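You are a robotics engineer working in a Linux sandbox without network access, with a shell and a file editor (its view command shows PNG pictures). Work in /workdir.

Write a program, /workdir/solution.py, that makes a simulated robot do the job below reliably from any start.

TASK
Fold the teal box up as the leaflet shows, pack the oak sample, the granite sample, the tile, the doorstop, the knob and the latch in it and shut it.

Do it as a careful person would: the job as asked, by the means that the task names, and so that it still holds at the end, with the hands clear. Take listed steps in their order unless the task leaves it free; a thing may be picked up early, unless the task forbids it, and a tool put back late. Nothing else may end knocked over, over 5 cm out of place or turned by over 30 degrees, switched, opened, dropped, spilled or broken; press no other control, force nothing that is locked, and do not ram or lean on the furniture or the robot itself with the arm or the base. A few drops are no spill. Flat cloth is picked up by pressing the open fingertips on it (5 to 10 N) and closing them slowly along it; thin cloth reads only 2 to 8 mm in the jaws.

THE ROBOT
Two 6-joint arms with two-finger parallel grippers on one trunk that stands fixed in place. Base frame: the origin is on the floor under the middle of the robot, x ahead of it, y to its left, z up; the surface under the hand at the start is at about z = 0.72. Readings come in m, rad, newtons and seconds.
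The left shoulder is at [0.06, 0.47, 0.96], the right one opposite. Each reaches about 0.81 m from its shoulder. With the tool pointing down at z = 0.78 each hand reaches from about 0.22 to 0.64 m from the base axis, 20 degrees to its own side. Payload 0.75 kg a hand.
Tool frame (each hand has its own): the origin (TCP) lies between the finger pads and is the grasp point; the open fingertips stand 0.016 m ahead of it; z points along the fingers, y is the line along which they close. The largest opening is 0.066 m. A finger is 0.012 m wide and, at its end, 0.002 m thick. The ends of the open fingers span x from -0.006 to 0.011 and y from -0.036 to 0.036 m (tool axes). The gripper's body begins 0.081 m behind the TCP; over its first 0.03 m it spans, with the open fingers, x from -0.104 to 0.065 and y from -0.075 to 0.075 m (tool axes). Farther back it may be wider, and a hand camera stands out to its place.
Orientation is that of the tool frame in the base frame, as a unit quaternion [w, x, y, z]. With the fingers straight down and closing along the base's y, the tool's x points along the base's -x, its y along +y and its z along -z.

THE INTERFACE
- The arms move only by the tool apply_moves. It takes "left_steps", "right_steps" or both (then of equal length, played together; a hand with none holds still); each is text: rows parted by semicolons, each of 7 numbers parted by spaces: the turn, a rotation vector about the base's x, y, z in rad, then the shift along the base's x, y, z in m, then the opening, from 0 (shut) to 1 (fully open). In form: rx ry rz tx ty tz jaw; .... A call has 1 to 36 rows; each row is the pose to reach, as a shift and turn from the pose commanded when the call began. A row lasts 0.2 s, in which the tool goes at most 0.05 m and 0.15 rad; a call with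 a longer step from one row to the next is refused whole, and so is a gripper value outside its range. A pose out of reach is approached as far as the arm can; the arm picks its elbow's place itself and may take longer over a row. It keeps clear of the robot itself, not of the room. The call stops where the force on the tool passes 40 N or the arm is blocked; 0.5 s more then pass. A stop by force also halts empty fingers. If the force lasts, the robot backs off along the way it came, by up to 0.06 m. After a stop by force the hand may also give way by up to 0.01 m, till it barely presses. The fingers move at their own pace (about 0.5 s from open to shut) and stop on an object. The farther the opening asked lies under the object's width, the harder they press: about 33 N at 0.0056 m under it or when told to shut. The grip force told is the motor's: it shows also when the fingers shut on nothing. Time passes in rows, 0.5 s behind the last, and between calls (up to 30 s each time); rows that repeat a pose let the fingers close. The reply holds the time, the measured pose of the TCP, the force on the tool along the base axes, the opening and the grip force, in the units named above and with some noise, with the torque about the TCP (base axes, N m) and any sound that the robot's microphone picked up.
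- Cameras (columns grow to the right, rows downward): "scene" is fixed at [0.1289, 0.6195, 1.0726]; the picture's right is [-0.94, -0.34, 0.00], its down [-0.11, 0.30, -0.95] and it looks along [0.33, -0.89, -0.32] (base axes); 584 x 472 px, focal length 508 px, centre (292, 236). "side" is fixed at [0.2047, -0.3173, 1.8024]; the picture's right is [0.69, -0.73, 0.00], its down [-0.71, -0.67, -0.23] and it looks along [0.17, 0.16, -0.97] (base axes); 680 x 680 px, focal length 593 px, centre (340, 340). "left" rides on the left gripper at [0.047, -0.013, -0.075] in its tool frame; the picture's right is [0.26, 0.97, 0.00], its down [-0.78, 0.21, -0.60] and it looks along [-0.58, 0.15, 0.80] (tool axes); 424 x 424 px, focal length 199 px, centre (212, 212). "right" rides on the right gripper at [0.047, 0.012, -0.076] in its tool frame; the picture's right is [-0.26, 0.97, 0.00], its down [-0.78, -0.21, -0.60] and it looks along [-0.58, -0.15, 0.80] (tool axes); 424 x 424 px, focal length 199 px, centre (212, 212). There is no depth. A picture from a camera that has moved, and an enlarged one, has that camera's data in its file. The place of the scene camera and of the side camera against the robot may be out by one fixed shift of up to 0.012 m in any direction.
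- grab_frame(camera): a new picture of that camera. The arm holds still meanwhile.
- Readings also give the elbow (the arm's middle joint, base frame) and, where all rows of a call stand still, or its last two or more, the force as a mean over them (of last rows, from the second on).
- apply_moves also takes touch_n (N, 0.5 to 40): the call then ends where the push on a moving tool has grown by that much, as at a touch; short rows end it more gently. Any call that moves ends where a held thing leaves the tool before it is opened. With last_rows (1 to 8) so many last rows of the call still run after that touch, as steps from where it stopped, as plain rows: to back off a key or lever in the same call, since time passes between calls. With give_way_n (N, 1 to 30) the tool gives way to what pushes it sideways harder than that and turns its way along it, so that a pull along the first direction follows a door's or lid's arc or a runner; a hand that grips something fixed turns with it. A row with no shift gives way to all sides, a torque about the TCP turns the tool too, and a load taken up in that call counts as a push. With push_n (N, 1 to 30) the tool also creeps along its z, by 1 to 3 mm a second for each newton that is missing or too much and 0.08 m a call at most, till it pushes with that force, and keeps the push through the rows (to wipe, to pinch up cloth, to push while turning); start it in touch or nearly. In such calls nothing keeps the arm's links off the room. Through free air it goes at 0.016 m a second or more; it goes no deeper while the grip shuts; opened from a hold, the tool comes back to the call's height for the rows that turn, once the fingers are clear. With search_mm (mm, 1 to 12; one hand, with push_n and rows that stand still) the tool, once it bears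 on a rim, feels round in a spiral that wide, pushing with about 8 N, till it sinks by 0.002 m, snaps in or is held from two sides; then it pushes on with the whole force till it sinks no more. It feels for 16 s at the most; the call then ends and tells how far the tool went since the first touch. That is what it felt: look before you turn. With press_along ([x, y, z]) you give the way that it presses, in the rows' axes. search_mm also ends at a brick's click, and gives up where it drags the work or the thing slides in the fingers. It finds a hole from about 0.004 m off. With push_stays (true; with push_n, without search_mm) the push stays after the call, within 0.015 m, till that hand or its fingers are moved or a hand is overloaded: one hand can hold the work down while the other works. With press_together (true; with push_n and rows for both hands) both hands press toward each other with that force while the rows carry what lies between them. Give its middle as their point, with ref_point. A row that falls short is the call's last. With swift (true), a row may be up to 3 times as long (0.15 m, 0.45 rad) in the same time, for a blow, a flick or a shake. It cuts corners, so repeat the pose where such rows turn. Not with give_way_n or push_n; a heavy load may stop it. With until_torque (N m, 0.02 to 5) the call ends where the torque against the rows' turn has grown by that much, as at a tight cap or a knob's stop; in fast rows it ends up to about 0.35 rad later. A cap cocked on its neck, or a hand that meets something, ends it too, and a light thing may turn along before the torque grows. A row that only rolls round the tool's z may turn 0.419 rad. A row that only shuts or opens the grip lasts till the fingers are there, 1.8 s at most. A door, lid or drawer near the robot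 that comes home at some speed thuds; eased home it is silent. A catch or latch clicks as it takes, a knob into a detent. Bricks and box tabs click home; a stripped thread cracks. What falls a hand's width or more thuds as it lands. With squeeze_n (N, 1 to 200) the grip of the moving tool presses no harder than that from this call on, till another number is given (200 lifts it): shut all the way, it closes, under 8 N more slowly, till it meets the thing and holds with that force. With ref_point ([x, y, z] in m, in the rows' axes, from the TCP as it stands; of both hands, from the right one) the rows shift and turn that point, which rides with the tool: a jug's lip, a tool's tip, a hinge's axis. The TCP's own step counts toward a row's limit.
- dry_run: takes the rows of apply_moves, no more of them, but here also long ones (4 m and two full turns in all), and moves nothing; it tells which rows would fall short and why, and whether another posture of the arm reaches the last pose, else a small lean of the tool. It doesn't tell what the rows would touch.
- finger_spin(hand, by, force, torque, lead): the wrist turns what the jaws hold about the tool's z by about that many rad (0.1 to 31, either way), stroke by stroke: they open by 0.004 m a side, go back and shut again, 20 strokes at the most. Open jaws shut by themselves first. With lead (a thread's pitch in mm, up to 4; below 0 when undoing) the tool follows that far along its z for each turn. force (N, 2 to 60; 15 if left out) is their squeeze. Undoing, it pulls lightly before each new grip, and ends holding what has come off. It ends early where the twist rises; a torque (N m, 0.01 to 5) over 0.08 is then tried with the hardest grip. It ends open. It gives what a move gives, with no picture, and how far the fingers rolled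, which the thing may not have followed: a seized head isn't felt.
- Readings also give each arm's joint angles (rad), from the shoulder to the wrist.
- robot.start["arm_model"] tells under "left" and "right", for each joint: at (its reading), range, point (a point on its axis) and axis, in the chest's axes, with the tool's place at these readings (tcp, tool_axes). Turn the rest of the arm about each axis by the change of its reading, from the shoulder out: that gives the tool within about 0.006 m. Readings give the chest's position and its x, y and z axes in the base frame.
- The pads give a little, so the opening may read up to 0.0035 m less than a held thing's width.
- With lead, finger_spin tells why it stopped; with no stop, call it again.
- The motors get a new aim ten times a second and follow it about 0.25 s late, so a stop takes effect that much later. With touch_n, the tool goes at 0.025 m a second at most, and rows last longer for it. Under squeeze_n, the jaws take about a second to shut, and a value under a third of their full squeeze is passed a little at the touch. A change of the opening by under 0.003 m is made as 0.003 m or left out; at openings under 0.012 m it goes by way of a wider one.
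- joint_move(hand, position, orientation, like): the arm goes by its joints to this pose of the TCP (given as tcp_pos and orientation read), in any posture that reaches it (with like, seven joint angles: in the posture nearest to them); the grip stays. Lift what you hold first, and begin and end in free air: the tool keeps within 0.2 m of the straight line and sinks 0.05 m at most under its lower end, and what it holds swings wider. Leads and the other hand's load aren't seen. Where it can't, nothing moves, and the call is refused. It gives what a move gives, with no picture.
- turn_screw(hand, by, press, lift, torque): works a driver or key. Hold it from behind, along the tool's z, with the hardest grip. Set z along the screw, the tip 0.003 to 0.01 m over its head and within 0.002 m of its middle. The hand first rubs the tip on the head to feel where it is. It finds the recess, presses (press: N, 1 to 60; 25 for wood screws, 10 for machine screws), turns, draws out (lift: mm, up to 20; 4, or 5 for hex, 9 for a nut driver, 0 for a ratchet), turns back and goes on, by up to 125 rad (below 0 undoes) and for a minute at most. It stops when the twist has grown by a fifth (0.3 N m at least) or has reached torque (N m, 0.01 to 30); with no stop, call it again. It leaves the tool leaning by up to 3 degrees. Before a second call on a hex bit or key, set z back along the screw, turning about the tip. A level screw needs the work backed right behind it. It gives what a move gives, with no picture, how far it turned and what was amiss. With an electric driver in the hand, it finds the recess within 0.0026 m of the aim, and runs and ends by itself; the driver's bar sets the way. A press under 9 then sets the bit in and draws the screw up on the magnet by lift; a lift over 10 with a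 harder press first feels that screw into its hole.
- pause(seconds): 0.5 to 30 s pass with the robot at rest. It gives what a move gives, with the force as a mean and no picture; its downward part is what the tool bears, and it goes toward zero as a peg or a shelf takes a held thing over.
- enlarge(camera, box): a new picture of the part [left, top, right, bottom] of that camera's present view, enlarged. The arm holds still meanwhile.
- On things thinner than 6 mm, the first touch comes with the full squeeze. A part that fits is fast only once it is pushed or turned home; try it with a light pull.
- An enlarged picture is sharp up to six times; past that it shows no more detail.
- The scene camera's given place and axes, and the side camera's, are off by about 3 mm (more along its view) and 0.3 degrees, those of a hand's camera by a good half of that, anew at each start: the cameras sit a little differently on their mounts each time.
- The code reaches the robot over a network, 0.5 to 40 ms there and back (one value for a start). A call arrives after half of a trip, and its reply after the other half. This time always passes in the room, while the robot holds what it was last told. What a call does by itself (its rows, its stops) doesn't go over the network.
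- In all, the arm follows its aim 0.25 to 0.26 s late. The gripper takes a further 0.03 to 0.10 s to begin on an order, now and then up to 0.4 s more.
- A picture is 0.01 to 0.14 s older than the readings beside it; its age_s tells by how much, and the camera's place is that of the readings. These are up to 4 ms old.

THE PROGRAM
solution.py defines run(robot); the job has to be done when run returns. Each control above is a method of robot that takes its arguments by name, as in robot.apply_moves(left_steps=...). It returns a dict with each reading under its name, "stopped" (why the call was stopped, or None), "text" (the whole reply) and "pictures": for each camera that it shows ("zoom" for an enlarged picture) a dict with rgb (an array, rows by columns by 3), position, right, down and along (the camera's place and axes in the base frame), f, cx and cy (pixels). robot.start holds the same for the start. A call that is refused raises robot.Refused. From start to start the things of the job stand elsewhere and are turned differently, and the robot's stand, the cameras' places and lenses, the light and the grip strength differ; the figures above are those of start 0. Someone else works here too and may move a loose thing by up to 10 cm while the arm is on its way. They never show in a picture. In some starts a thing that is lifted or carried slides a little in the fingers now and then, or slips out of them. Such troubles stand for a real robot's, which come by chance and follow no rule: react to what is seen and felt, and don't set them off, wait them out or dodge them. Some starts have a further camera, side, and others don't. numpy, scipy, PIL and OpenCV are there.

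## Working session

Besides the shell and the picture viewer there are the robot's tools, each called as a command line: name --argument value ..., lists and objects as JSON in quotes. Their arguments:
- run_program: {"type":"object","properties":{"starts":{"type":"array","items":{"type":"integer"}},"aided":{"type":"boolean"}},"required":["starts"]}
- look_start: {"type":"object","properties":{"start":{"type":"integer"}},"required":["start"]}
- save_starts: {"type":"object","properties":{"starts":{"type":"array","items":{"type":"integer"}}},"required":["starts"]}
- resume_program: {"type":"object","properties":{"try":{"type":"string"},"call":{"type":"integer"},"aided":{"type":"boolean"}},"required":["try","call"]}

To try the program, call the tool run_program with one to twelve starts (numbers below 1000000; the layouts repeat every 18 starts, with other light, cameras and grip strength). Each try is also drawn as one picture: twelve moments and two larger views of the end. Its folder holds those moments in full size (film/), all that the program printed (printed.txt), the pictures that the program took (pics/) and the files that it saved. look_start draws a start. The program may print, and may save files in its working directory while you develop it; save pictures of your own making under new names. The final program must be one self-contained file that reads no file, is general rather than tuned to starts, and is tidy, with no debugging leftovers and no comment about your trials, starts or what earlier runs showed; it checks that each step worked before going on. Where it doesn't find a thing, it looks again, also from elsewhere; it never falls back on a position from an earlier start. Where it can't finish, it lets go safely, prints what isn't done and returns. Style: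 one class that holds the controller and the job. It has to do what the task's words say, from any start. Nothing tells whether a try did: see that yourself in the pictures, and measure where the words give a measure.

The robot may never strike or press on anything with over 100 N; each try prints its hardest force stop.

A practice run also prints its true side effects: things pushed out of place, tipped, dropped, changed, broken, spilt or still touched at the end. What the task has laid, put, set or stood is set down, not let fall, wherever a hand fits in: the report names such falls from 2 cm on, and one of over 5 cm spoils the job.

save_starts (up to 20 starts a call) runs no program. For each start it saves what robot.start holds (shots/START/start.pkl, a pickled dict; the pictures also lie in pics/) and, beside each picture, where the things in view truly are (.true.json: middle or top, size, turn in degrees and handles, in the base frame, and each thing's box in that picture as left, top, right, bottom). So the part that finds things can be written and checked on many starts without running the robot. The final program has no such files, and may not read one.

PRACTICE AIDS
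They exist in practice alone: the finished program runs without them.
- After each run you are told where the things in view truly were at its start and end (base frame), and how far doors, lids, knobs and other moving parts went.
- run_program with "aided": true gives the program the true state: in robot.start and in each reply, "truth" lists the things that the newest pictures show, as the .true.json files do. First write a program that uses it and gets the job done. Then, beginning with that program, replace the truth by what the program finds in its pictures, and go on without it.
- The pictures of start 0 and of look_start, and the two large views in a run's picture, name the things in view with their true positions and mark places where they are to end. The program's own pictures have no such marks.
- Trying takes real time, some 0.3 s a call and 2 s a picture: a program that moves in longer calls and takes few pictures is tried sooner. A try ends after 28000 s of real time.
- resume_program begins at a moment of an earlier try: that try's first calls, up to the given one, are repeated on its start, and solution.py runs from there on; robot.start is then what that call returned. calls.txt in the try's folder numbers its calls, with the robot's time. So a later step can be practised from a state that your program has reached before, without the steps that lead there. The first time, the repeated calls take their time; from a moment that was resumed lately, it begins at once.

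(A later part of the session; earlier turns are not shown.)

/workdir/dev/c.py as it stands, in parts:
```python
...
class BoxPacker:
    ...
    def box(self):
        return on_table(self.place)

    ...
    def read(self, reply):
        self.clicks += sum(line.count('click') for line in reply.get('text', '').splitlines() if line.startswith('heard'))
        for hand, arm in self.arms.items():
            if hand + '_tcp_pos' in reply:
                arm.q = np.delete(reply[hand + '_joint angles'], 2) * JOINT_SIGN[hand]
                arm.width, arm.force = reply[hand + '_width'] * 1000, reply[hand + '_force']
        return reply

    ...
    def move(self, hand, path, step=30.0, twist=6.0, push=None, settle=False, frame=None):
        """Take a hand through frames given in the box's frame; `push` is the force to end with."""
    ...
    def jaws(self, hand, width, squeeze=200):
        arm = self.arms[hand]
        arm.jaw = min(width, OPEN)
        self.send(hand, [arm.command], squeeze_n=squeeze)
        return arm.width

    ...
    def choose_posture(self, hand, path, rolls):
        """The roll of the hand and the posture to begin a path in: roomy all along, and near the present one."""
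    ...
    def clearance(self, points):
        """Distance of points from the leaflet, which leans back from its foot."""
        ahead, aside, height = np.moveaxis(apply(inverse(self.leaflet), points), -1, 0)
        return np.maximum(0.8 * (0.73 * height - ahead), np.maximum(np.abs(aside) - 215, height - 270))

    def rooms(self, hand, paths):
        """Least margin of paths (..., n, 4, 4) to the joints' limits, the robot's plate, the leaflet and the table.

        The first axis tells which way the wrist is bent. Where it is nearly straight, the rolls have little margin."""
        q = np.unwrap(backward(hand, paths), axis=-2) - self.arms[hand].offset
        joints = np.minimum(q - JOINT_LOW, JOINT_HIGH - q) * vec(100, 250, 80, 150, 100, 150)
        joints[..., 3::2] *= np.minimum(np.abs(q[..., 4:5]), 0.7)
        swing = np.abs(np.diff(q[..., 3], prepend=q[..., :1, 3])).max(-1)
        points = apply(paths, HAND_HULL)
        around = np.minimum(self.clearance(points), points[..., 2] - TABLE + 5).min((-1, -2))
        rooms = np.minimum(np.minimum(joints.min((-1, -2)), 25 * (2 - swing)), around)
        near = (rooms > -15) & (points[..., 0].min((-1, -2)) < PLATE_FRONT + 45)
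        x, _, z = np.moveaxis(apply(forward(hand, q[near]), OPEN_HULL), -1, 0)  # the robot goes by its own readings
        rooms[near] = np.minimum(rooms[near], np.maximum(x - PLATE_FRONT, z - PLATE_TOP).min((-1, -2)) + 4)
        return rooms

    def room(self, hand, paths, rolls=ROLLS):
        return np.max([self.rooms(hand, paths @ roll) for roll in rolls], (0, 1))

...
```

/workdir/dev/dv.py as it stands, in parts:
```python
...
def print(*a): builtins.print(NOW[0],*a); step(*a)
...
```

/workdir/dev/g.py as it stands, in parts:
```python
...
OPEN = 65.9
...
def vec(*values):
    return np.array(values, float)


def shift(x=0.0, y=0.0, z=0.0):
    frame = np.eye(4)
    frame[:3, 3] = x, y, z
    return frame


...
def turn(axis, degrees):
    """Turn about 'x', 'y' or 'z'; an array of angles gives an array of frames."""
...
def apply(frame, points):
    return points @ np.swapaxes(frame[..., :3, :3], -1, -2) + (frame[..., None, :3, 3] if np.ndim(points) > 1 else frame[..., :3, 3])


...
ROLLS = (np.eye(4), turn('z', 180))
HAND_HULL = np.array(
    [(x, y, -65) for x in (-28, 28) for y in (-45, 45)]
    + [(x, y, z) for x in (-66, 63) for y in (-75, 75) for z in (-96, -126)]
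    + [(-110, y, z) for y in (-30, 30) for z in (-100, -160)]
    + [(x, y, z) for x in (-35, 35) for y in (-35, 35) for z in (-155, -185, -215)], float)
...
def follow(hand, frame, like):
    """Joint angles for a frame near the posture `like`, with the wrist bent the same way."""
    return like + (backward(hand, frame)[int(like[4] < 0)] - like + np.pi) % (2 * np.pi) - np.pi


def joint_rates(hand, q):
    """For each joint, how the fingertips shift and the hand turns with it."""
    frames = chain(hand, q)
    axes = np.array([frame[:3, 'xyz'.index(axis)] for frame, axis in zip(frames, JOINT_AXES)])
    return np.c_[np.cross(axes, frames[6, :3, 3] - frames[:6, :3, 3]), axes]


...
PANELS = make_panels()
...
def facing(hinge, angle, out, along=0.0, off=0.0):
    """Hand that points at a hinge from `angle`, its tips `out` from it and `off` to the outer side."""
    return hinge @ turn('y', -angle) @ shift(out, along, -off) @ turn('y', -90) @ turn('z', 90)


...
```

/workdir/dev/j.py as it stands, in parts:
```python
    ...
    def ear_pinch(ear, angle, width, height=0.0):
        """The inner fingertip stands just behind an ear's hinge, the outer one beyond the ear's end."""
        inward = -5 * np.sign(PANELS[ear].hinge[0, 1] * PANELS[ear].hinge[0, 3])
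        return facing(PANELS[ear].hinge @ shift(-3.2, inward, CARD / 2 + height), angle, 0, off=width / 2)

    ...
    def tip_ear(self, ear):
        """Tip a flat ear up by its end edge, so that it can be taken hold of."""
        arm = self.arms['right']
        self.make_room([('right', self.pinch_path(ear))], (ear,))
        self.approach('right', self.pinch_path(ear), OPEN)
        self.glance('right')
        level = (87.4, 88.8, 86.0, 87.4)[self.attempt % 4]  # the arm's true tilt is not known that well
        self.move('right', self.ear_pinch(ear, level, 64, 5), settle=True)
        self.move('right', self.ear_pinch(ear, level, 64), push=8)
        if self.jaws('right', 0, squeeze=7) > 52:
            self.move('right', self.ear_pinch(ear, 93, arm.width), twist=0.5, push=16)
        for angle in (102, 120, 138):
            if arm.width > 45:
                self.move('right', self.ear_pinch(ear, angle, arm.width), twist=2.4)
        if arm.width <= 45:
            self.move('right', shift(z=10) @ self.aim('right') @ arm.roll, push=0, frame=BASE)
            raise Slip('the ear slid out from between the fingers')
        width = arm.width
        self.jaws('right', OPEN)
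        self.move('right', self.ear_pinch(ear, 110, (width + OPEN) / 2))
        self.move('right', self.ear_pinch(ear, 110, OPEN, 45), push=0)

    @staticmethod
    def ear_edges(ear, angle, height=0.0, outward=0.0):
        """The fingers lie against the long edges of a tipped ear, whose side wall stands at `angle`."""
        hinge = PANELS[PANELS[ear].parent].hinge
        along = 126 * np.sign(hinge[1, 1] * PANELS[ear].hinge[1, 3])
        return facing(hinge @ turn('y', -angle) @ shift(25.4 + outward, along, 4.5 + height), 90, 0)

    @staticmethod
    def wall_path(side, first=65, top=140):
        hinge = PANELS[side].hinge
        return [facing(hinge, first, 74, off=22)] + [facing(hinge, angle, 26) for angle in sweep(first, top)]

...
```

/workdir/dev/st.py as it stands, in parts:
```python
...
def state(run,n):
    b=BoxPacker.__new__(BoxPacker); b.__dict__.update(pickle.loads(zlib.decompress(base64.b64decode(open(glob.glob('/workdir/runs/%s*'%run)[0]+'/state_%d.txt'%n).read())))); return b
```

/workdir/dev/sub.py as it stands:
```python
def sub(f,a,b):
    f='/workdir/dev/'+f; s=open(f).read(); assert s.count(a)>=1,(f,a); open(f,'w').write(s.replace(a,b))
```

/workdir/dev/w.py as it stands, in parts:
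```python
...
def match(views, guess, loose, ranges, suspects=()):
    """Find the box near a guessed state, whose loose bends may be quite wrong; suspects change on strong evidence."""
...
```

View /tmp/a.png

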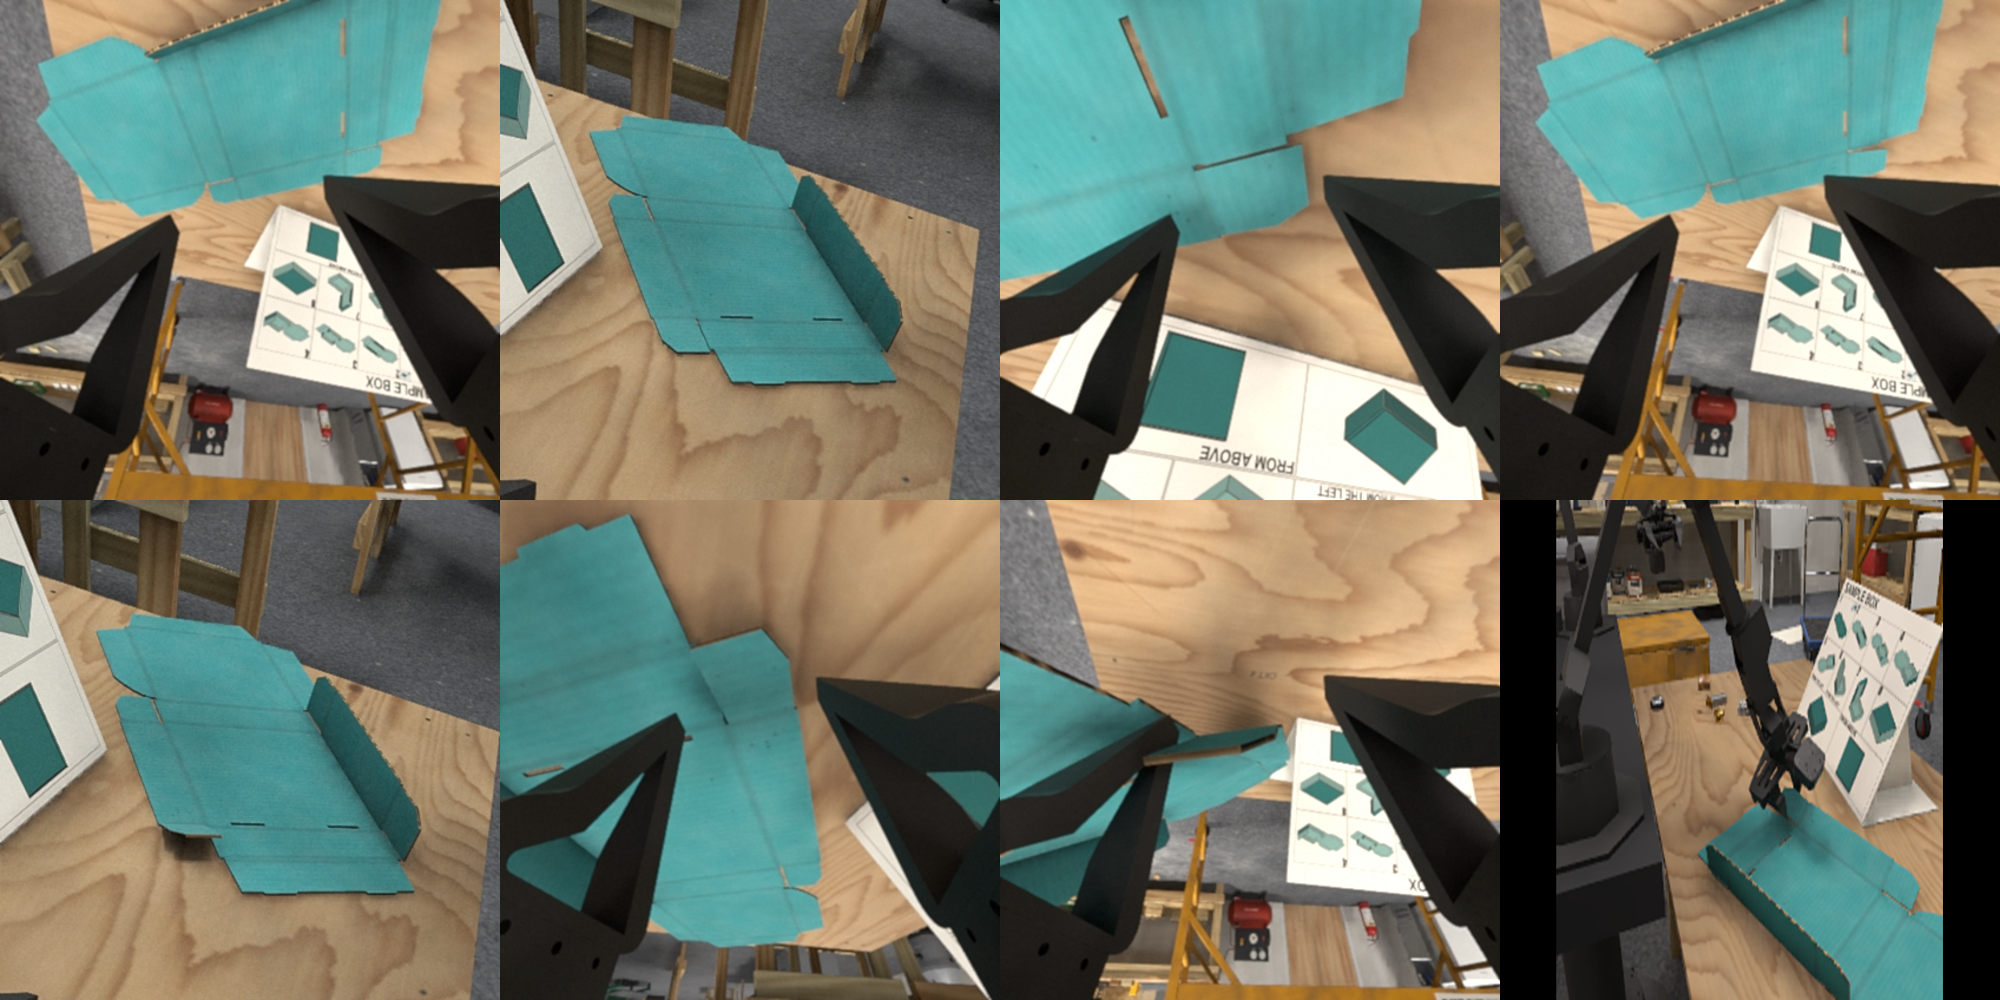

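```bash
cd /workdir/dev; python3 - <<'E'
import glob,re
for f in sorted(glob.glob('../runs/07[5-7]*/full.txt')):
    t=open(f).read()
    for blk in re.split(r'\n== ',t):
        if re.match(r'\d+ raise_side',blk):
            ear=blk.split()[2]
            L=[l.strip() for l in blk.split('\n') if re.match(r'\s+\d+ r ',l)]
            prev=re.findall(r'tip_ear %s.*\| .*?%s (\d+)'%(re.escape(ear),re.escape(ear)),t[:t.index(blk)])
            print(f[8:19],ear,prev[-1:],[ (re.search(r'e\[\S+ \S+ (\S+)\]',l).group(1), re.findall(r'%s (-?\d+)'%re.escape(ear),l)) for l in L].__repr__().replace("'",'').replace(', []','').replace('(','').replace(')',''))
E
```

```text
075_start36 fe+ ['20'] [1, -1, -1, -1, -1, [17], -1, -1, 1, 0, [14]]
075_start36 be- [] []
075_start36 be- [] []
075_start36 be- [] []
075_start36 be- [] []
075_start36 be- [] []
075_start36 be- [] []
075_start36 be- [] []
075_start36 be- [] []
075_start40 be+ ['22'] [-0, -0, -0, [20], -1, 0, 0, -0]
075_start40 fe- ['22'] [1, 1, 0, 1, 0, -0, 0, 1, 1]
075_start48 fe- ['21'] [-0, 0, -1, -0, -0, 0, -0, 0, 1]
075_start48 fe+ ['19'] [-0, 0, -0, 1, 0, [18], 0, 0, 0, 0]
075_start51 fe+ ['20'] [2, 4, 1, 2, 2, [18], 1, -0]
075_start51 fe- ['21'] [-1, -0, -0, 0, -0, 1, -1]
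075_start53 fe- ['20'] [-0, -0, -1, 0, -0, 0, -0, 1, -0]
075_start53 be+ ['22'] [-0, 1, -0, 0, 0, [21], 0, -0, 0, -1]
076_start54 fe+ ['19'] [1, 1, 1, 1, 0, 0, 0]
076_start54 fe- ['20'] [0, 2, 0, 1, 0, 0, 1, 1, 0]
076_start55 fe- ['20'] [1, 1, 2, 1, 1, -0, 1, 1, -1]
076_start55 be+ ['20'] [1, 1, 0, 1, 0, [16], 0, 2, 1, 0]
076_start57 be- ['20'] [0, 0, 1, 2, 0, 1, 1, -1, -0]
076_start57 fe+ ['20'] [0, 1, 1, 1, -0, [17], -1, 2, 2, -1]
076_start60 fe- ['20'] [-2, -1, -1, -1, -1, -1, -1, -0, -1]
076_start60 be+ ['22'] [-0, -1, -1, -1, -1, [18], -2, 0, [20], 1, 1]
076_start62 be+ ['22'] [-1, -1, -1, -1, 1, 2, -1]
076_start62 fe- ['22'] [1, 1, -0, 1, 1, 1, 1, 0, 0]
076_start63 be- ['25'] [1, 1, -0, 0, 1, -0, 0, [24], -0, -1]
076_start63 fe+ ['21'] [-0, -1, 0, 0, 0, [19], -0, 1, 1, -0]
077_start56 be+ ['21'] [-0, -0, -1, -0, [20], 0, [18], 0, -0, 1, -1, [21]]
077_start64 be+ ['22'] [0, 0, -0, 0, -1, [20], -1, 1, 1, 1]
077_start64 fe- ['20'] [0, 1, 0, 1, 1, 0, 1, [20], 1, 2]
077_start65 fe+ ['20'] [-0, -0, -1, -1, 2, 3, -1]
077_start65 fe- ['22'] [0, 0, 1, -0, 1, 1, 1, 0, 1]
077_start67 be+ ['22'] [-1, -2, -2, -2, -1, 0, -1]
077_start67 be- ['21'] [1, 0, 0, 0, 0, -0, 1, 1, 2]
077_start68 be- ['23'] [0, 0, -0, 0, -0, -0, -0, 0, 0]
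077_start68 be+ ['22'] [0, 1, 0, 0, 0, [20], 0, 1, 1, -1]
077_start70 be- ['21'] [-1, 1, 2, 2, 1, 2, 3, 2, 3]
077_start70 fe+ ['22'] [-1, -2, [20], 1, 0, 1, [15], 0, 2, 2, -0]
```

```bash
cd /workdir/dev; cat ../runs/077_start56/steps.txt | cut -c1-260 | head -14; ./fl 077_start56 "79 stand" "ZZZ" 200 | head -50
```

```text
42 ready [330 -353 -37] err[1.5 3.4 0.7] leaflet[554 -364]  things knob[1 3] latc[0 0 1] door[-1 2] gran[0 2 0] oak [1 2 0] tile[-1 16 81]
42 tip_ear be+ w63.6 (62 err[3 4 1]  a[0.97 0.97]) | be+ 21
62 raise_side be+ w42.5 >[330 -500 16] (79 err[1 1 1] be+ 13/21 a[0.98 0.98]) | s+ 28
stand side did not work: stopped in row 26 (right hand): the force on the tool passed its limit at 40 N (the readings are from after the stop); the commanded pose is now the measured one
79 stand_side s+ w13.7 (95 err[-2 -4 0]  a[0.98 0.98]) | s+ 64 be+ 12
95 stand_side s+ w2.0 (113 err[1 1 0] be+ 12/3 a[0.98 0.98]) | s+ 81 be+ 3
tip ear did not work: stopped in row 1 (right hand): the force on the tool passed its limit at 51 N (the readings are from after the stop); the commanded pose is now the measured one
113 tip_ear be- w2.0 >[390 -500 16] (127 err[1 1 1] be+ 12/4 a[0.98 0.98]) w56.6 (154 err[147 163 174] back 2/-17 be- 3/21 be+ 12/4 lid -2/33 a[0.02 0.02 0.15 0.15 0.13 0.02 0.02 0.22 0.22 0.07]) (168 err[189 153 180] back 2/-93 be- 3/12 be+ 12/4 lid -2/116 a[
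Not done (the box is not to be made out): the box is neither folded up nor shut; not packed: oak sample, granite sample, tile, doorstop, knob, latch.
END calls 170 t 366 cpu 56 {} front 0 back -101 lid 52 tuck -1 w+ 0 w- 1
== 79 stand_side s+
82 glance by[-0.5 -0.2 -0.0] err[0.8 0.8 0.7] be+ 14/21
85 r move w27.7 e[3 1 0] F[4 1 11] box[-1 -1 -1 0] 
86 r jaws 0 w13.7 e[2 1 4] F[4 1 18] box[1 0 -1 0] s+ 29
87 r move w2.7 e[1 0 4] F[7 -1 3] box[-5 -2 -1 0] s+ 59
STOP stopped in row 26 (right hand): the force on the tool passed its limit at 40 N (the readings are from after the stop); the commanded pose is now the measured one
88 r move w2.0 e[0 0 0] F[0 0 -3] box[-2 0 -1 0] s+ 125 be+ 2
stand side did not work: stopped in row 26 (right hand): the force on the tool passed its limit at 40 N (the readings are from after the stop); the commanded pose is now the measured one
89 r move w2.0 e[6 -4 5] F[4 -1 -3] box[-21 -5 -2 12] s+ 113 be+ 6
95 survey at[312 -506 13] by[-14 -10 -1] err[-2.1 -3.9 0.4] agree[0.98 0.98] be+ 9/12
79 stand_side s+ w13.7 (95 err[-2 -4 0]  a[0.98 0.98]) | s+ 64 be+ 12
== 95 stand_side s+
98 glance by[0.9 0.6 0.4] err[-1.1 -3.3 0.8] be+ 9/12
102 r move w26.1 e[0 0 -0] F[5 -2 -4] box[2 3 -1 0] s+ 64 be+ 12
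103 r jaws 0 w2.0 e[0 0 -1] F[5 0 1] box[1 2 -1 0] 
104 r move w2.0 e[-1 1 -1] F[6 -1 -0] box[-2 3 -1 0] 
105 r move w2.0 e[0 0 1] F[1 -2 2] box[-5 4 0 0] s+ 137 fe+ -2 be+ -1
106 r wait w2.0 e[-1 1 0] F[2 1 3] box[-6 4 0 0] fe+ -5 be+ -5
107 r move w2.0 e[-1 1 -1] F[-3 1 2] box[-3 5 -1 0] s+ 82 fe+ -1 be+ 3
108 r jaws 22 w21.8 e[-1 -1 -2] F[-3 1 1] box[-3 5 -1 0] 
109 r move w21.8 e[-2 -1 -2] F[0 0 -3] box[-3 5 -1 0] 
113 survey at[310 -500 13] by[-3 6 -0] err[1.0 1.4 0.3] agree[0.98 0.98] s- 4/1 be+ 12/3
95 stand_side s+ w2.0 (113 err[1 1 0] be+ 12/3 a[0.98 0.98]) | s+ 81 be+ 3
== 113 tip_ear be-
116 glance by[0.9 -0.1 -0.0] err[1.9 1.3 0.3] s- 3/1 be+ 12/3
117 r move w26.1 e[-1 -1 -0] F[2 0 2] box[-2 -1 0 0] 
118 r jaws 0 w2.0 e[-1 -1 -1] F[3 0 6] box[-3 -1 0 0] 
119 r move w2.0 e[-1 -2 -1] F[3 -1 7] box[-3 -1 0 0] 
120 r move w2.0 e[-4 0 -2] F[-5 2 1] box[71 -17 2 0] 
121 r move w2.0 e[-1 -1 -0] F[-3 1 7] box[-4 1 -1 0] 
122 r jaws 22 w21.8 e[-2 0 -2] F[-4 1 2] box[-4 1 -1 0] 
123 r move w21.8 e[-2 -1 -2] F[-1 0 -3] box[-4 1 -1 0] 
127 survey at[387 -499 16] by[-3 1 -0] err[1.2 1.4 0.6] agree[0.98 0.98] s- 3/1 back 3/0 be+ 12/4
130 glance by[-1.3 -2.4 -0.1] err[-0.0 -1.0 0.5] s- 3/1 be+ 12/4
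134 r move w65.9 e[0 0 0] F[0 1 -3] box[0 1 0 0] 
135 r move w65.1 e[1 -3 3] F[-4 7 21] box[0 1 0 0] 
136 r jaws 0 w56.6 e[1 -3 2] F[-4 2 21] box[0 -2 1 0] 
137 r move w55.0 e[1 -6 3] F[2 -8 11] box[1 -1 0 0] be- 7
138 r move w54.6 e[0 -4 3] F[2 -6 12] box[1 0 0 0] be- 16
139 r move w53.8 e[1 -3 3] F[0 -2 24] box[1 0 0 0] be- 34
140 r move w53.8 e[1 -2 3] F[1 0 25] box[1 0 0 0] be- 52
STOP stopped in row 1 (right hand): the force on the tool passed its limit at 51 N (the readings are from after the stop); the commanded pose is now the measured one
tip ear did not work: stopped in row 1 (right hand): the force on the tool passed its limit at 51 N (the readings are from after the stop); the commanded pose is now the measured one
142 r move w65.9 e[2 0 -0] F[3 -1 -5] box[4 35 0 5] s- -3 back -2 be- 21
STOP stopped in row 7 (right hand): the force on the tool passed its limit at 46 N (the readings are from after the stop); the commanded pose is now the measured one
154 survey at[386 -501 15] by[0 0 0] err[147.0 163.0 174.5] agree[0.02 0.02 0.15 0.15 0.13 0.02 0.02 0.22 0.22 0.07] back 2/-17 be- 3/21 be+ 12/4 lid -2/33
168 survey at[386 -501 15] by[0 0 0] err[189.0 153.0 180.5] agree[0.02 0.02 0.16 0.16 0.06 0.01 0.02 0.16 0.16 0.07 0.00 0.00 0.05 0.05 0.05] s- 3/-2 back 2/-93 be- 3/12 be+ 12/4 lid -2/116
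113 tip_ear be- w2.0 >[390 -500 16] (127 err[1 1 1] be+ 12/4 a[0.98 0.98]) w56.6 (154 err[147 163 174] back 2/-17 be- 3/21 be+ 12/4 lid -2/33 a[0.02 0.02 0.15 0.15 0.13 0.02 0.02 0.22 0.22 0.07]) (168
Not done (the box is not to be made out): the box is neither folded up nor shut; not packed: oak sample, granite sample, tile, doorstop, knob, latch.
END calls 170 t 366 cpu 56 {} front 0 back -101 lid 52 tuck -1 w+ 0 w- 1
```

```bash
cd /workdir/dev; cat st.py; cat dry; cat fake.py | head -70; grep -h -B3 -A1 "STOP.*limit" ../runs/07[3-7]*/full.txt | cut -c1-120 | sed 's/^ *//' | grep -v "did not work"
```

```text
"""st.py: load a saved state of a run into a BoxPacker without a robot"""
import pickle,base64,zlib,glob,sys,numpy as np
exec(compile(''.join(open('/workdir/dev/'+f).read() for f in 'g.py v.py w.py i.py c.py l.py j.py p.py s.py'.split()),'all','exec'))
np.set_printoptions(precision=1,suppress=True,linewidth=200)
def state(run,n):
    b=BoxPacker.__new__(BoxPacker); b.__dict__.update(pickle.loads(zlib.decompress(base64.b64decode(open(glob.glob('/workdir/runs/%s*'%run)[0]+'/state_%d.txt'%n).read())))); return b
#!/bin/bash
cd /workdir/dev; export OMP_NUM_THREADS=1 OPENBLAS_NUM_THREADS=1; (python3 fake.py $(seq ${1:-0} 2 ${2:-17}) > /tmp/f1 2>&1 &  python3 fake.py $(seq $((${1:-0}+1)) 2 ${2:-17}) >/tmp/f2 2>&1; wait); cat /tmp/f1 /tmp/f2 | grep -v "^The box" | tr -d "'" > /tmp/dry.txt
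python3 - <<'PY'
import re
for l in open('/tmp/dry.txt'):
    w=l.split()
    if not re.search(r'FAIL|Error|\{|!-|![0-2]\b|Not done',l): continue
    print(w[0],int(w[0])%18 if w[0].isdigit() else l,'slides',len(re.findall(r'\[\d+,',l)),' '.join(x for x in re.findall(r'\S*(?:!-|![0-2]\b|\{)\S*|FAIL.*|.*Error.*',l))[:260])
PY
"""kinematic stand-in with perfect sight: checks the planning on all layouts"""
import traceback,sys,pickle,numpy as np,time,json,glob
exec(compile(''.join(open('/workdir/dev/'+f).read() for f in 'g.py v.py w.py i.py c.py l.py j.py p.py s.py'.split()),'all','exec'))
np.set_printoptions(precision=0,suppress=True,linewidth=200)
LAY=pickle.load(open('/workdir/dev/layouts.pkl','rb'))
def nearest(postures, like):
    postures = like + (postures - like + np.pi) % (2 * np.pi) - np.pi
    far = np.abs(postures - like).sum(-1, keepdims=True)
    return np.where(far[0] <= far[1], postures[0], postures[1])
class Fake:
    Refused=ZeroDivisionError
    def __init__(s,st):
        s.start=pickle.load(open(f'/workdir/shots/{st%18}/start.pkl','rb')); s.r=dict(s.start); s.n=0; s.rows=0; s.limit=set()
        s.T={h:forward(h,np.delete(s.r[h+'_joint angles'],2)*JOINT_SIGN[h])@inverse(TIPS) for h in HANDS}; s.r['stopped']=None; s.r['text']=''
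    def set(s,h,T):
        q=nearest(backward(h,T@TIPS),np.delete(s.r[h+'_joint angles'],2)*JOINT_SIGN[h]); s.r[h+'_joint angles']=np.insert(q*JOINT_SIGN[h],2,0); s.T[h]=T
        for j in np.flatnonzero((q<JOINT_LOW)|(q>JOINT_HIGH)): s.limit.add(h[0]+str(j+1)+':'+[x.name for x in traceback.extract_stack() if x.filename=='all'][-3])
    def apply_moves(s,**k):
        s.n+=1
        for h in HANDS:
            if h+'_steps' in k:
                T0=s.T[h]
                for row in k[h+'_steps'].split(';'):
                    s.rows+=1; v=np.array(row.split(),float); T=spin(v[:3])@T0; T[:3,3]=T0[:3,3]+v[3:6]*1e3; s.set(h,T); s.r[h+'_width']=max(v[6]*.0659,.058)
        return dict(s.r)
    def joint_move(s,hand,position,orientation,like):
        T=np.eye(4); T[:3,:3]=Rotation.from_quat(np.roll(orientation,-1)).as_matrix(); T[:3,3]=np.array(position)*1e3; s.r[hand+'_joint angles']=like; s.set(hand,T); return dict(s.r)
    def pause(s,**k): return dict(s.r)
class Dry(BoxPacker):
    def get_ready(s):
        L=LAY[s.st%18]; s.place=L['place'].copy(); s.things={n:p.copy() for n,p in L['things'].items()}; s.leaflet=on_table(L['leaflet']); s.table=L['table']; s.clicks=2; s.log=[]
        s.rng=np.random.default_rng(s.st)
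        if s.st>=18:
            s.place+=s.rng.normal(0,(5,4,.5)); s.leaflet=s.leaflet@shift(*s.rng.normal(0,(5,10)))
            for a in s.arms.values(): a.offset=s.rng.normal(0,.02,6)*(.7,.7,.7,1.3,1,1.3)
            for e in EARS: s.tries['tip ear',(e,),0]=int(s.rng.random()<.25)
        for h in HANDS: s.park(h)
    def survey(s,expected=None):
        s.bends.update({k:v+(s.st>=18)*s.rng.uniform(-2.5,2.5) for k,v in (expected or {}).items()}); s.place=s.place+(s.st>=18)*s.rng.normal(0,(2,3,.6)); s.watch('left'); s.overlook('right',apply(s.box,vec(0,-50,0)))
    def check_box(s,*a,**k): return s.state()
    def settle(s,h): pass
    def place_from(s,h): return s.place
    def jaws(s,h,w,**k): return super().jaws(h,w,**k) if k.get('squeeze')==7 else min(super().jaws(h,w,**k),9)
    def grip(s,*a,**k): pass
    def lead(s,h,q): return 0
    def spot(s,h,n): return s.things[n]
    def look_for_things(s): pass
    def approach(s,hand,path,width,frame=None,rolls=ROLLS):
        r=s.room(hand,(s.box if frame is None else frame)@np.array(path),rolls)
        if frame is None: s.least=min(s.least,r)
        super().approach(hand,path,width,frame,rolls)
    def slide(s,p): s.slid=True; super().slide(p)
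    def move_thing(s,p):
        s.log.append('%s:%s%s%s l%d/%d k%d'%(p.name[:3],p.hand[0],'' if s.in_tray(p.goal) else ' FETCH',' LONG'*(p.width==60),np.degrees(np.arccos(-p.take[2,2])).round(),np.degrees(np.arccos(-p.put[2,2])).round(),p.skew*(not KINDS[p.name].round))); super().move_thing(p)
    def perform(s,a,args,b):
        s.least=99; p=s.place.copy(); s.slid=False; s.robot.limit=set()
        try: a(*args)
        except Slip as e: print(s.st,s.log,'FAIL',a.__name__,args,e,'room',round(s.least),s.place); raise SystemExit
        s.survey(b)
        if a.__name__!='pack' or s.slid: s.log.append(a.__name__[:4]+a.__name__.split('_')[-1][:1].upper()*('_' in a.__name__)+(''.join(x[0]+x[-1] for x in args[:1]))+('[%d,%d,%d]'%tuple(s.place*(.1,.1,1)) if s.slid else '')+('!%d'%s.least if s.least<8 else '')+(str(s.robot.limit) if s.robot.limit else ''))
for st in map(int,sys.argv[1:]):
    t=time.time(); f=Fake(st); d=Dry(f); d.st=st; d.least=99
    try: d.work(); print(st,' '.join(d.log),'| calls',f.n,'rows',f.rows,'%.0fs'%(time.time()-t))
    except SystemExit: pass
422 l jaws 0 soft w9.0 e[-4 -1 -7] F[4 -6 -6] box[4 0 -1 0] rim 71
! heard: click, click
423 l move w9.4 e[-4 -2 -5] F[-2 0 23] box[3 0 -1 0] rim 80 inner 100
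STOP stopped in row 1 (left hand): the force on the tool passed its limit at 40 N (the readings are from after the st
--
== 100 tip_ear be+
103 glance by[-0.6 -0.7 -0.1] err[-1.3 2.5 -0.1] 
107 r move w66.0 e[5 1 3] F[9 0 -4] box[1 -3 0 0] 
STOP stopped in row 3 (right hand): the force on the tool passed its limit at 40 N (the readings are from after the s
108 r move w66.0 e[0 0 0] F[3 0 5] box[1 -3 0 0] 
--
389 l jaws 0 w8.3 e[-7 1 -7] F[-4 5 24] box[-9 -2 -1 0] 
390 l jaws 0 soft w8.3 e[-7 1 -7] F[-4 5 24] box[-9 -2 -1 0] 
391 l move w9.0 e[-6 1 -2] F[-11 20 32] box[-9 -3 -1 0] rim 77 inner 104
STOP stopped in row 1 (left hand): the force on the tool passed its limit at 48 N (the readings are from after the st
--
85 r move w27.7 e[3 1 0] F[4 1 11] box[-1 -1 -1 0] 
86 r jaws 0 w13.7 e[2 1 4] F[4 1 18] box[1 0 -1 0] s+ 29
87 r move w2.7 e[1 0 4] F[7 -1 3] box[-5 -2 -1 0] s+ 59
STOP stopped in row 26 (right hand): the force on the tool passed its limit at 40 N (the readings are from after the 
88 r move w2.0 e[0 0 0] F[0 0 -3] box[-2 0 -1 0] s+ 125 be+ 2
--
138 r move w54.6 e[0 -4 3] F[2 -6 12] box[1 0 0 0] be- 16
139 r move w53.8 e[1 -3 3] F[0 -2 24] box[1 0 0 0] be- 34
140 r move w53.8 e[1 -2 3] F[1 0 25] box[1 0 0 0] be- 52
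STOP stopped in row 1 (right hand): the force on the tool passed its limit at 51 N (the readings are from after the s
142 r move w65.9 e[2 0 -0] F[3 -1 -5] box[4 35 0 5] s- -3 back -2 be- 21
STOP stopped in row 7 (right hand): the force on the tool passed its limit at 46 N (the readings are from after the s
154 survey at[386 -501 15] by[0 0 0] err[147.0 163.0 174.5] agree[0.02 0.02 0.15 0.15 0.13 0.02 0.02 0.22 0.22 0.07] 
```

```bash
cd /workdir/dev; python3 - <<'E'
from st import *
b=state('077_start56',79); np.set_printoptions(precision=2)
path=b.box@np.array(b.wall_path('side+',65,140))
roll,q=b.choose_posture('right',path,ROLLS)
for f in path:
    q=follow('right',f@roll,q); J=joint_rates('right',q); print(q-b.arms['right'].offset, 'smin %.1f'%np.linalg.svd(J*vec(1,1,1,200,200,200))[1].min(), 'F per Nm',np.abs(np.linalg.inv(J.T*vec(1e-3,1e-3,1e-3,1,1,1)[:,None] if 0 else (J*vec(1e-3,1e-3,1e-3,1,1,1)))[:3]).sum(1))
print(b.room('right',path), b.leaflet[:2,3], b.clearance(apply(path@roll,HAND_HULL)).min(1))
E
grep -h -A14 "== .* tip_ear" ../runs/07[5-7]*/full.txt | grep -E "r move w5[0-9].* [bf]e[-+] (4|5)[0-9]" | sed -E 's/.*e\[(.*)\] F\[(.*)\] box.*\] (.*)/\1|\2|\3/' | tr '\n' ';'
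```

```text
[ 0.08  0.75  1.41 -0.12  1.41  1.4 ] smin 84.9 F per Nm [12.08  5.41  4.36]
[ 0.06  0.72  1.62 -0.13  1.23  1.4 ] smin 92.9 F per Nm [10.58  5.42  4.83]
[ 0.04  0.61  1.8  -0.11  1.01  1.38] smin 96.8 F per Nm [9.62 5.38 5.09]
[ 0.02  0.51  1.96 -0.08  0.78  1.34] smin 88.5 F per Nm [8.79 5.42 5.43]
[-0.01  0.43  2.12 -0.01  0.54  1.26] smin 61.5 F per Nm [8.39 6.48 6.07]
[-0.04  0.37  2.27  0.18  0.3   1.05] smin 33.3 F per Nm [10.99 10.86 10.88]
[-0.08  0.35  2.4   1.25  0.13 -0.06] smin 10.2 F per Nm [36.72  8.89 55.38]
[-0.13  0.38  2.51  2.4   0.32 -1.26] smin 26.8 F per Nm [15.44 15.46 22.71]
[-0.19  0.46  2.6   2.59  0.62 -1.51] smin 49.9 F per Nm [10.59 12.32 15.05]
[-0.26  0.6   2.65  2.61  0.95 -1.64] smin 64.0 F per Nm [10.42 12.35 13.06]
21.18711545753653 [ 553.5 -363.6] [ 37.01  48.16  70.09  92.68 115.32 137.41 155.34 168.14 179.18 188.16]
-1 0 3|3 3 21|fe+ 50;1 0 2|0 -4 22|be+ 52;-2 -1 2|1 -2 24|fe- 50;-3 2 3|2 4 24|fe+ 49;-1 0 2|3 2 21|fe+ 50;-1 1 3|1 2 22|fe- 50;-1 -2 0|0 -3 22|be+ 52;-2 0 2|2 1 20|fe+ 49;0 -3 1|0 -3 25|fe- 51;0 0 2|-1 -2 23|fe- 50;0 -4 0|1 -6 20|be- 50;-1 4 -1|-1 5 22|fe+ 50;-1 -2 1|0 -1 22|fe- 50;0 -2 -1|5 -3 23|be+ 49;-1 2 0|0 -5 22|be+ 54;1 1 0|-4 2 24|be- 55;-1 2 0|3 5 21|fe+ 51;1 -2 2|2 -4 23|be+ 50;2 -1 1|3 -3 21|be+ 51;1 -5 1|1 -2 23|fe- 52;-1 -2 2|0 -2 23|fe+ 50;0 -4 -0|-3 -8 23|be+ 50;0 1 1|0 -3 23|be- 53;1 -1 -0|1 -4 17|be- 51;-1 4 2|-1 6 24|fe+ 51;
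```

```bash
cd /workdir/dev; python3 - <<'E'
from sub import sub
sub('j.py',"""        width = arm.width
        self.jaws('right', OPEN)
        self.move('right', self.ear_pinch(ear, 110, (width + OPEN) / 2))
        self.move('right', self.ear_pinch(ear, 110, OPEN, 45), push=0)

    @staticmethod
    def ear_edges(ear, angle, height=0.0, outward=0.0):
        \"\"\"The fingers lie against the long edges of a tipped ear, whose side wall stands at `angle`.\"\"\"
        hinge = PANELS[PANELS[ear].parent].hinge
        along = 126 * np.sign(hinge[1, 1] * PANELS[ear].hinge[1, 3])
        return facing(hinge @ turn('y', -angle) @ shift(25.4 + outward, along, 4.5 + height), 90, 0)
""","""        self.move('right', self.ear_pinch(ear, 138, arm.width), push=2)
        self.jaws('right', arm.width + 3.5)
        self.move('right', self.ear_pinch(ear, 138, OPEN, 2), push=0)  # the opening finger must not dig into the card
        self.jaws('right', OPEN)
        self.move('right', [self.ear_pinch(ear, 110, OPEN, height) for height in (4, 45)])

    def ear_edges(self, ear, angle, height=0.0, outward=0.0):
        \"\"\"The fingers lie against the long edges of a tipped ear, whose side wall stands at `angle`.

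        They reach only a little below the ear, or a tip would wedge in the slit beside it.\"\"\"
        hinge = PANELS[PANELS[ear].parent].hinge
        along = 126 * np.sign(hinge[1, 1] * PANELS[ear].hinge[1, 3])
        height += np.clip(28 * np.tan(np.radians(self.bends[ear])) - 4.8, 4.5, 7.5) + min(angle / 12, 2.5)
        return facing(hinge @ turn('y', -angle) @ shift(25.4 + outward, along, height), 90, 0)
""")
sub('c.py',"""        The first axis tells which way the wrist is bent. Where it is nearly straight, the rolls have little margin.\"\"\"""",
"""        The first axis tells which way the wrist is bent. A nearly straight wrist rolls fast and feels false forces.\"\"\"""")
sub('c.py',"""        joints[..., 3::2] *= np.minimum(np.abs(q[..., 4:5]), 0.7)
""","""        joints[..., 3::2] *= np.minimum(np.abs(q[..., 4:5]), 0.7)
        joints[..., 4] = np.minimum(joints[..., 4], 55 * np.abs(q[..., 4]) + 1)
""")
E
cat ../runs/077_start64/steps.txt | cut -c1-330 | tail -22; ./fl 077_start64 "502 pack" "565 pack" 200 | head -60
```

```text
154 turn_ears fe-,be- w1.9 >[400 -240 0] (170 err[-6 8 0]  a[0.99 0.99]) w1.9 w1.9 (207 err[-6 7 0]  a[0.98 0.98]) | fe- 90 be- 90
207 turn_ears fe+,be+ w1.9 >[380 -260 0] (223 err[-5 7 0]  a[0.98 0.98]) w1.9 w1.9 (260 err[-5 7 1]  a[1.00 1.00]) | fe+ 89 be+ 90
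260 start_front  w1.9 (276 err[-6 5 0]  a[0.99 0.99]) | fe- 86 front 25
276 raise_front  w1.9 >[350 -300 8] (290 err[-5 6 1]  a[0.99 0.99]) w5.7 w3.0 (310 err[-5 6 0]  a[0.99 0.99]) | front 40
310 curl_rim  w2.3 (325 err[-5 5 1]  a[0.93 0.93]) | front 33 rim 54
325 roll_in  w1.9 >[290 -140 0] (344 err[-5 5 1]  a[0.84 0.84 0.84 0.84 0.84 0.98 0.98]) w20.5 w22.8 w18.2 w21.7 w9.5 w9.5 w8.4 <click, click> (389 err[-5 0 1]  a[0.96 0.93]) | fe- 90 s- 89 front 90 rim 81 inner 98 s+ 89
389 start_back  w8.4 (405 err[-8 3 0]  a[0.88 0.88 0.88]) | back 16
405 pack  door:r[-10 4] w42.2 | 
427 pack  w2.3 >[310 -60 8] (444 err[-9 4 1]  a[0.94 0.94]) tile:l[-10 7 1] w41.4 | back 12 lid -3
460 pack  knob:l[-11 6] w29.3 | 
480 pack  gran:l[-9 7 1] w41.4 | 
pack did not work: the left hand met something on its way
502 pack  latc:l[-5 6 -1] (518 err[-10 7 1]  a[0.95 0.95]) things oak [-7 6 4] latc[-11 2 -0] knob[-5 6] door[-3 4] tile[-9 5 7] gran[-8 3 2] | 
pack did not work: the left hand met something on its way
523 pack  oak :l[-8 6 2] (539 err[-9 8 1]  a[0.99 0.99]) things latc[-11 2 -0] oak [-7 6 2] knob[-5 5] door[-4 5] tile[-8 5 5] gran[-7 3 1] | 
544 pack  oak :l[-7 6 2] w17.1 | 
pack did not work: the left hand met something on its way
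565 pack  w3.0 >[350 -20 0] (584 err[-8 5 0]  a[0.98 0.98]) latc:l[-11 -2 1] (597 err[-8 8 0]  a[0.99 0.99]) things latc[-5 15 1] oak [117 31 6] knob[-5 7] door[-5 7] tile[-10 7 8] gran[-9 6 1] | 
pack did not work: the left hand met something on its way
602 pack  latc:l[-3 8 0] (616 err[-8 8 0]  a[0.98 0.98]) things oak [117 31 6] latc[-2 8 1] knob[-3 6] door[-4 7] tile[-6 5 4] gran[-6 4 0] | 
Not done (not to be seen: oak sample): the box is not shut; not packed: oak sample, latch.
END calls 652 t 1191 cpu 103 {'gran': '-52 -59 12', 'tile': '47 42 12', 'door': '55 -65 14', 'knob': '47 -11 14'} front 90 back 12 lid -3 tuck 0 w+ 0 w- 0
== 502 pack 
REACH ["left hand out of reach, approached as far as the arm can: row 12 (row 12: the arm can't take that pose from this posture; short by 0.02 m and 0.07 rad)"] {'left': '-0.91 0.96 0.87 -1.35 0.0
507 spot latch by[-2.1 -0.6 -1.5] err[-5.4 6.1 -0.8]
511 l move w66.1 e[-2 1 -3] F[-4 5 2] box[4 -6 -1 0] 
512 l move w66.1 e[5 -4 18] F[-4 5 11] box[4 -6 -1 0] 
pack did not work: the left hand met something on its way
513 l move w66.1 e[-5 0 3] F[6 -7 -3] box[4 -6 -1 0] 
518 survey at[306 -58 8] by[-6 2 -0] err[-10.5 7.4 0.8] agree[0.95 0.95] 
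502 pack  latc:l[-5 6 -1] (518 err[-10 7 1]  a[0.95 0.95]) things oak [-7 6 4] latc[-11 2 -0] knob[-5 6] door[-3 4] tile[-9 5 7] gran[-8 3 2] | 
== 523 pack 
527 spot oak sample by[-0.7 0.3 -2.0] err[-8.0 6.4 2.4]
531 l move w66.1 e[0 -1 5] F[1 -2 -3] box[9 -9 -1 0] 
533 l move w66.1 e[6 -8 15] F[-2 3 21] box[9 -9 -1 0] 
pack did not work: the left hand met something on its way
534 l move w66.1 e[6 -1 10] F[0 1 -3] box[9 -9 -1 0] 
539 survey at[307 -57 8] by[1 1 -0] err[-9.1 8.3 0.6] agree[0.99 0.99] be+ 92/90
523 pack  oak :l[-8 6 2] (539 err[-9 8 1]  a[0.99 0.99]) things latc[-11 2 -0] oak [-7 6 2] knob[-5 5] door[-4 5] tile[-8 5 5] gran[-7 3 1] | 
== 544 pack 
548 spot oak sample by[-0.1 -0.4 0.6] err[-7.0 6.0 2.1]
552 l move w66.1 e[-7 1 -4] F[-2 4 1] box[8 -9 -1 0] 
555 l move w66.1 e[0 1 -2] F[-6 7 2] box[8 -9 -1 0] 
556 l jaws 0 w17.1 e[1 1 -3] F[-6 7 1] box[8 -9 -1 0] 
557 l move w17.1 e[0 1 2] F[1 -2 -3] box[8 -9 -1 0] 
562 l move w17.1 e[1 0 -0] F[-4 7 0] box[8 -9 -1 0] 
563 l move w16.7 e[3 -1 -4] F[-1 4 4] box[8 -9 -1 0] 
564 l jaws 25 w26.2 e[3 -2 -3] F[1 -1 6] box[8 -8 -1 0] 
565 l move w25.8 e[1 -2 3] F[1 -1 -3] box[8 -8 -1 0]  oak (-53 45)
544 pack  oak :l[-7 6 2] w17.1 | 
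== 565 pack 
```

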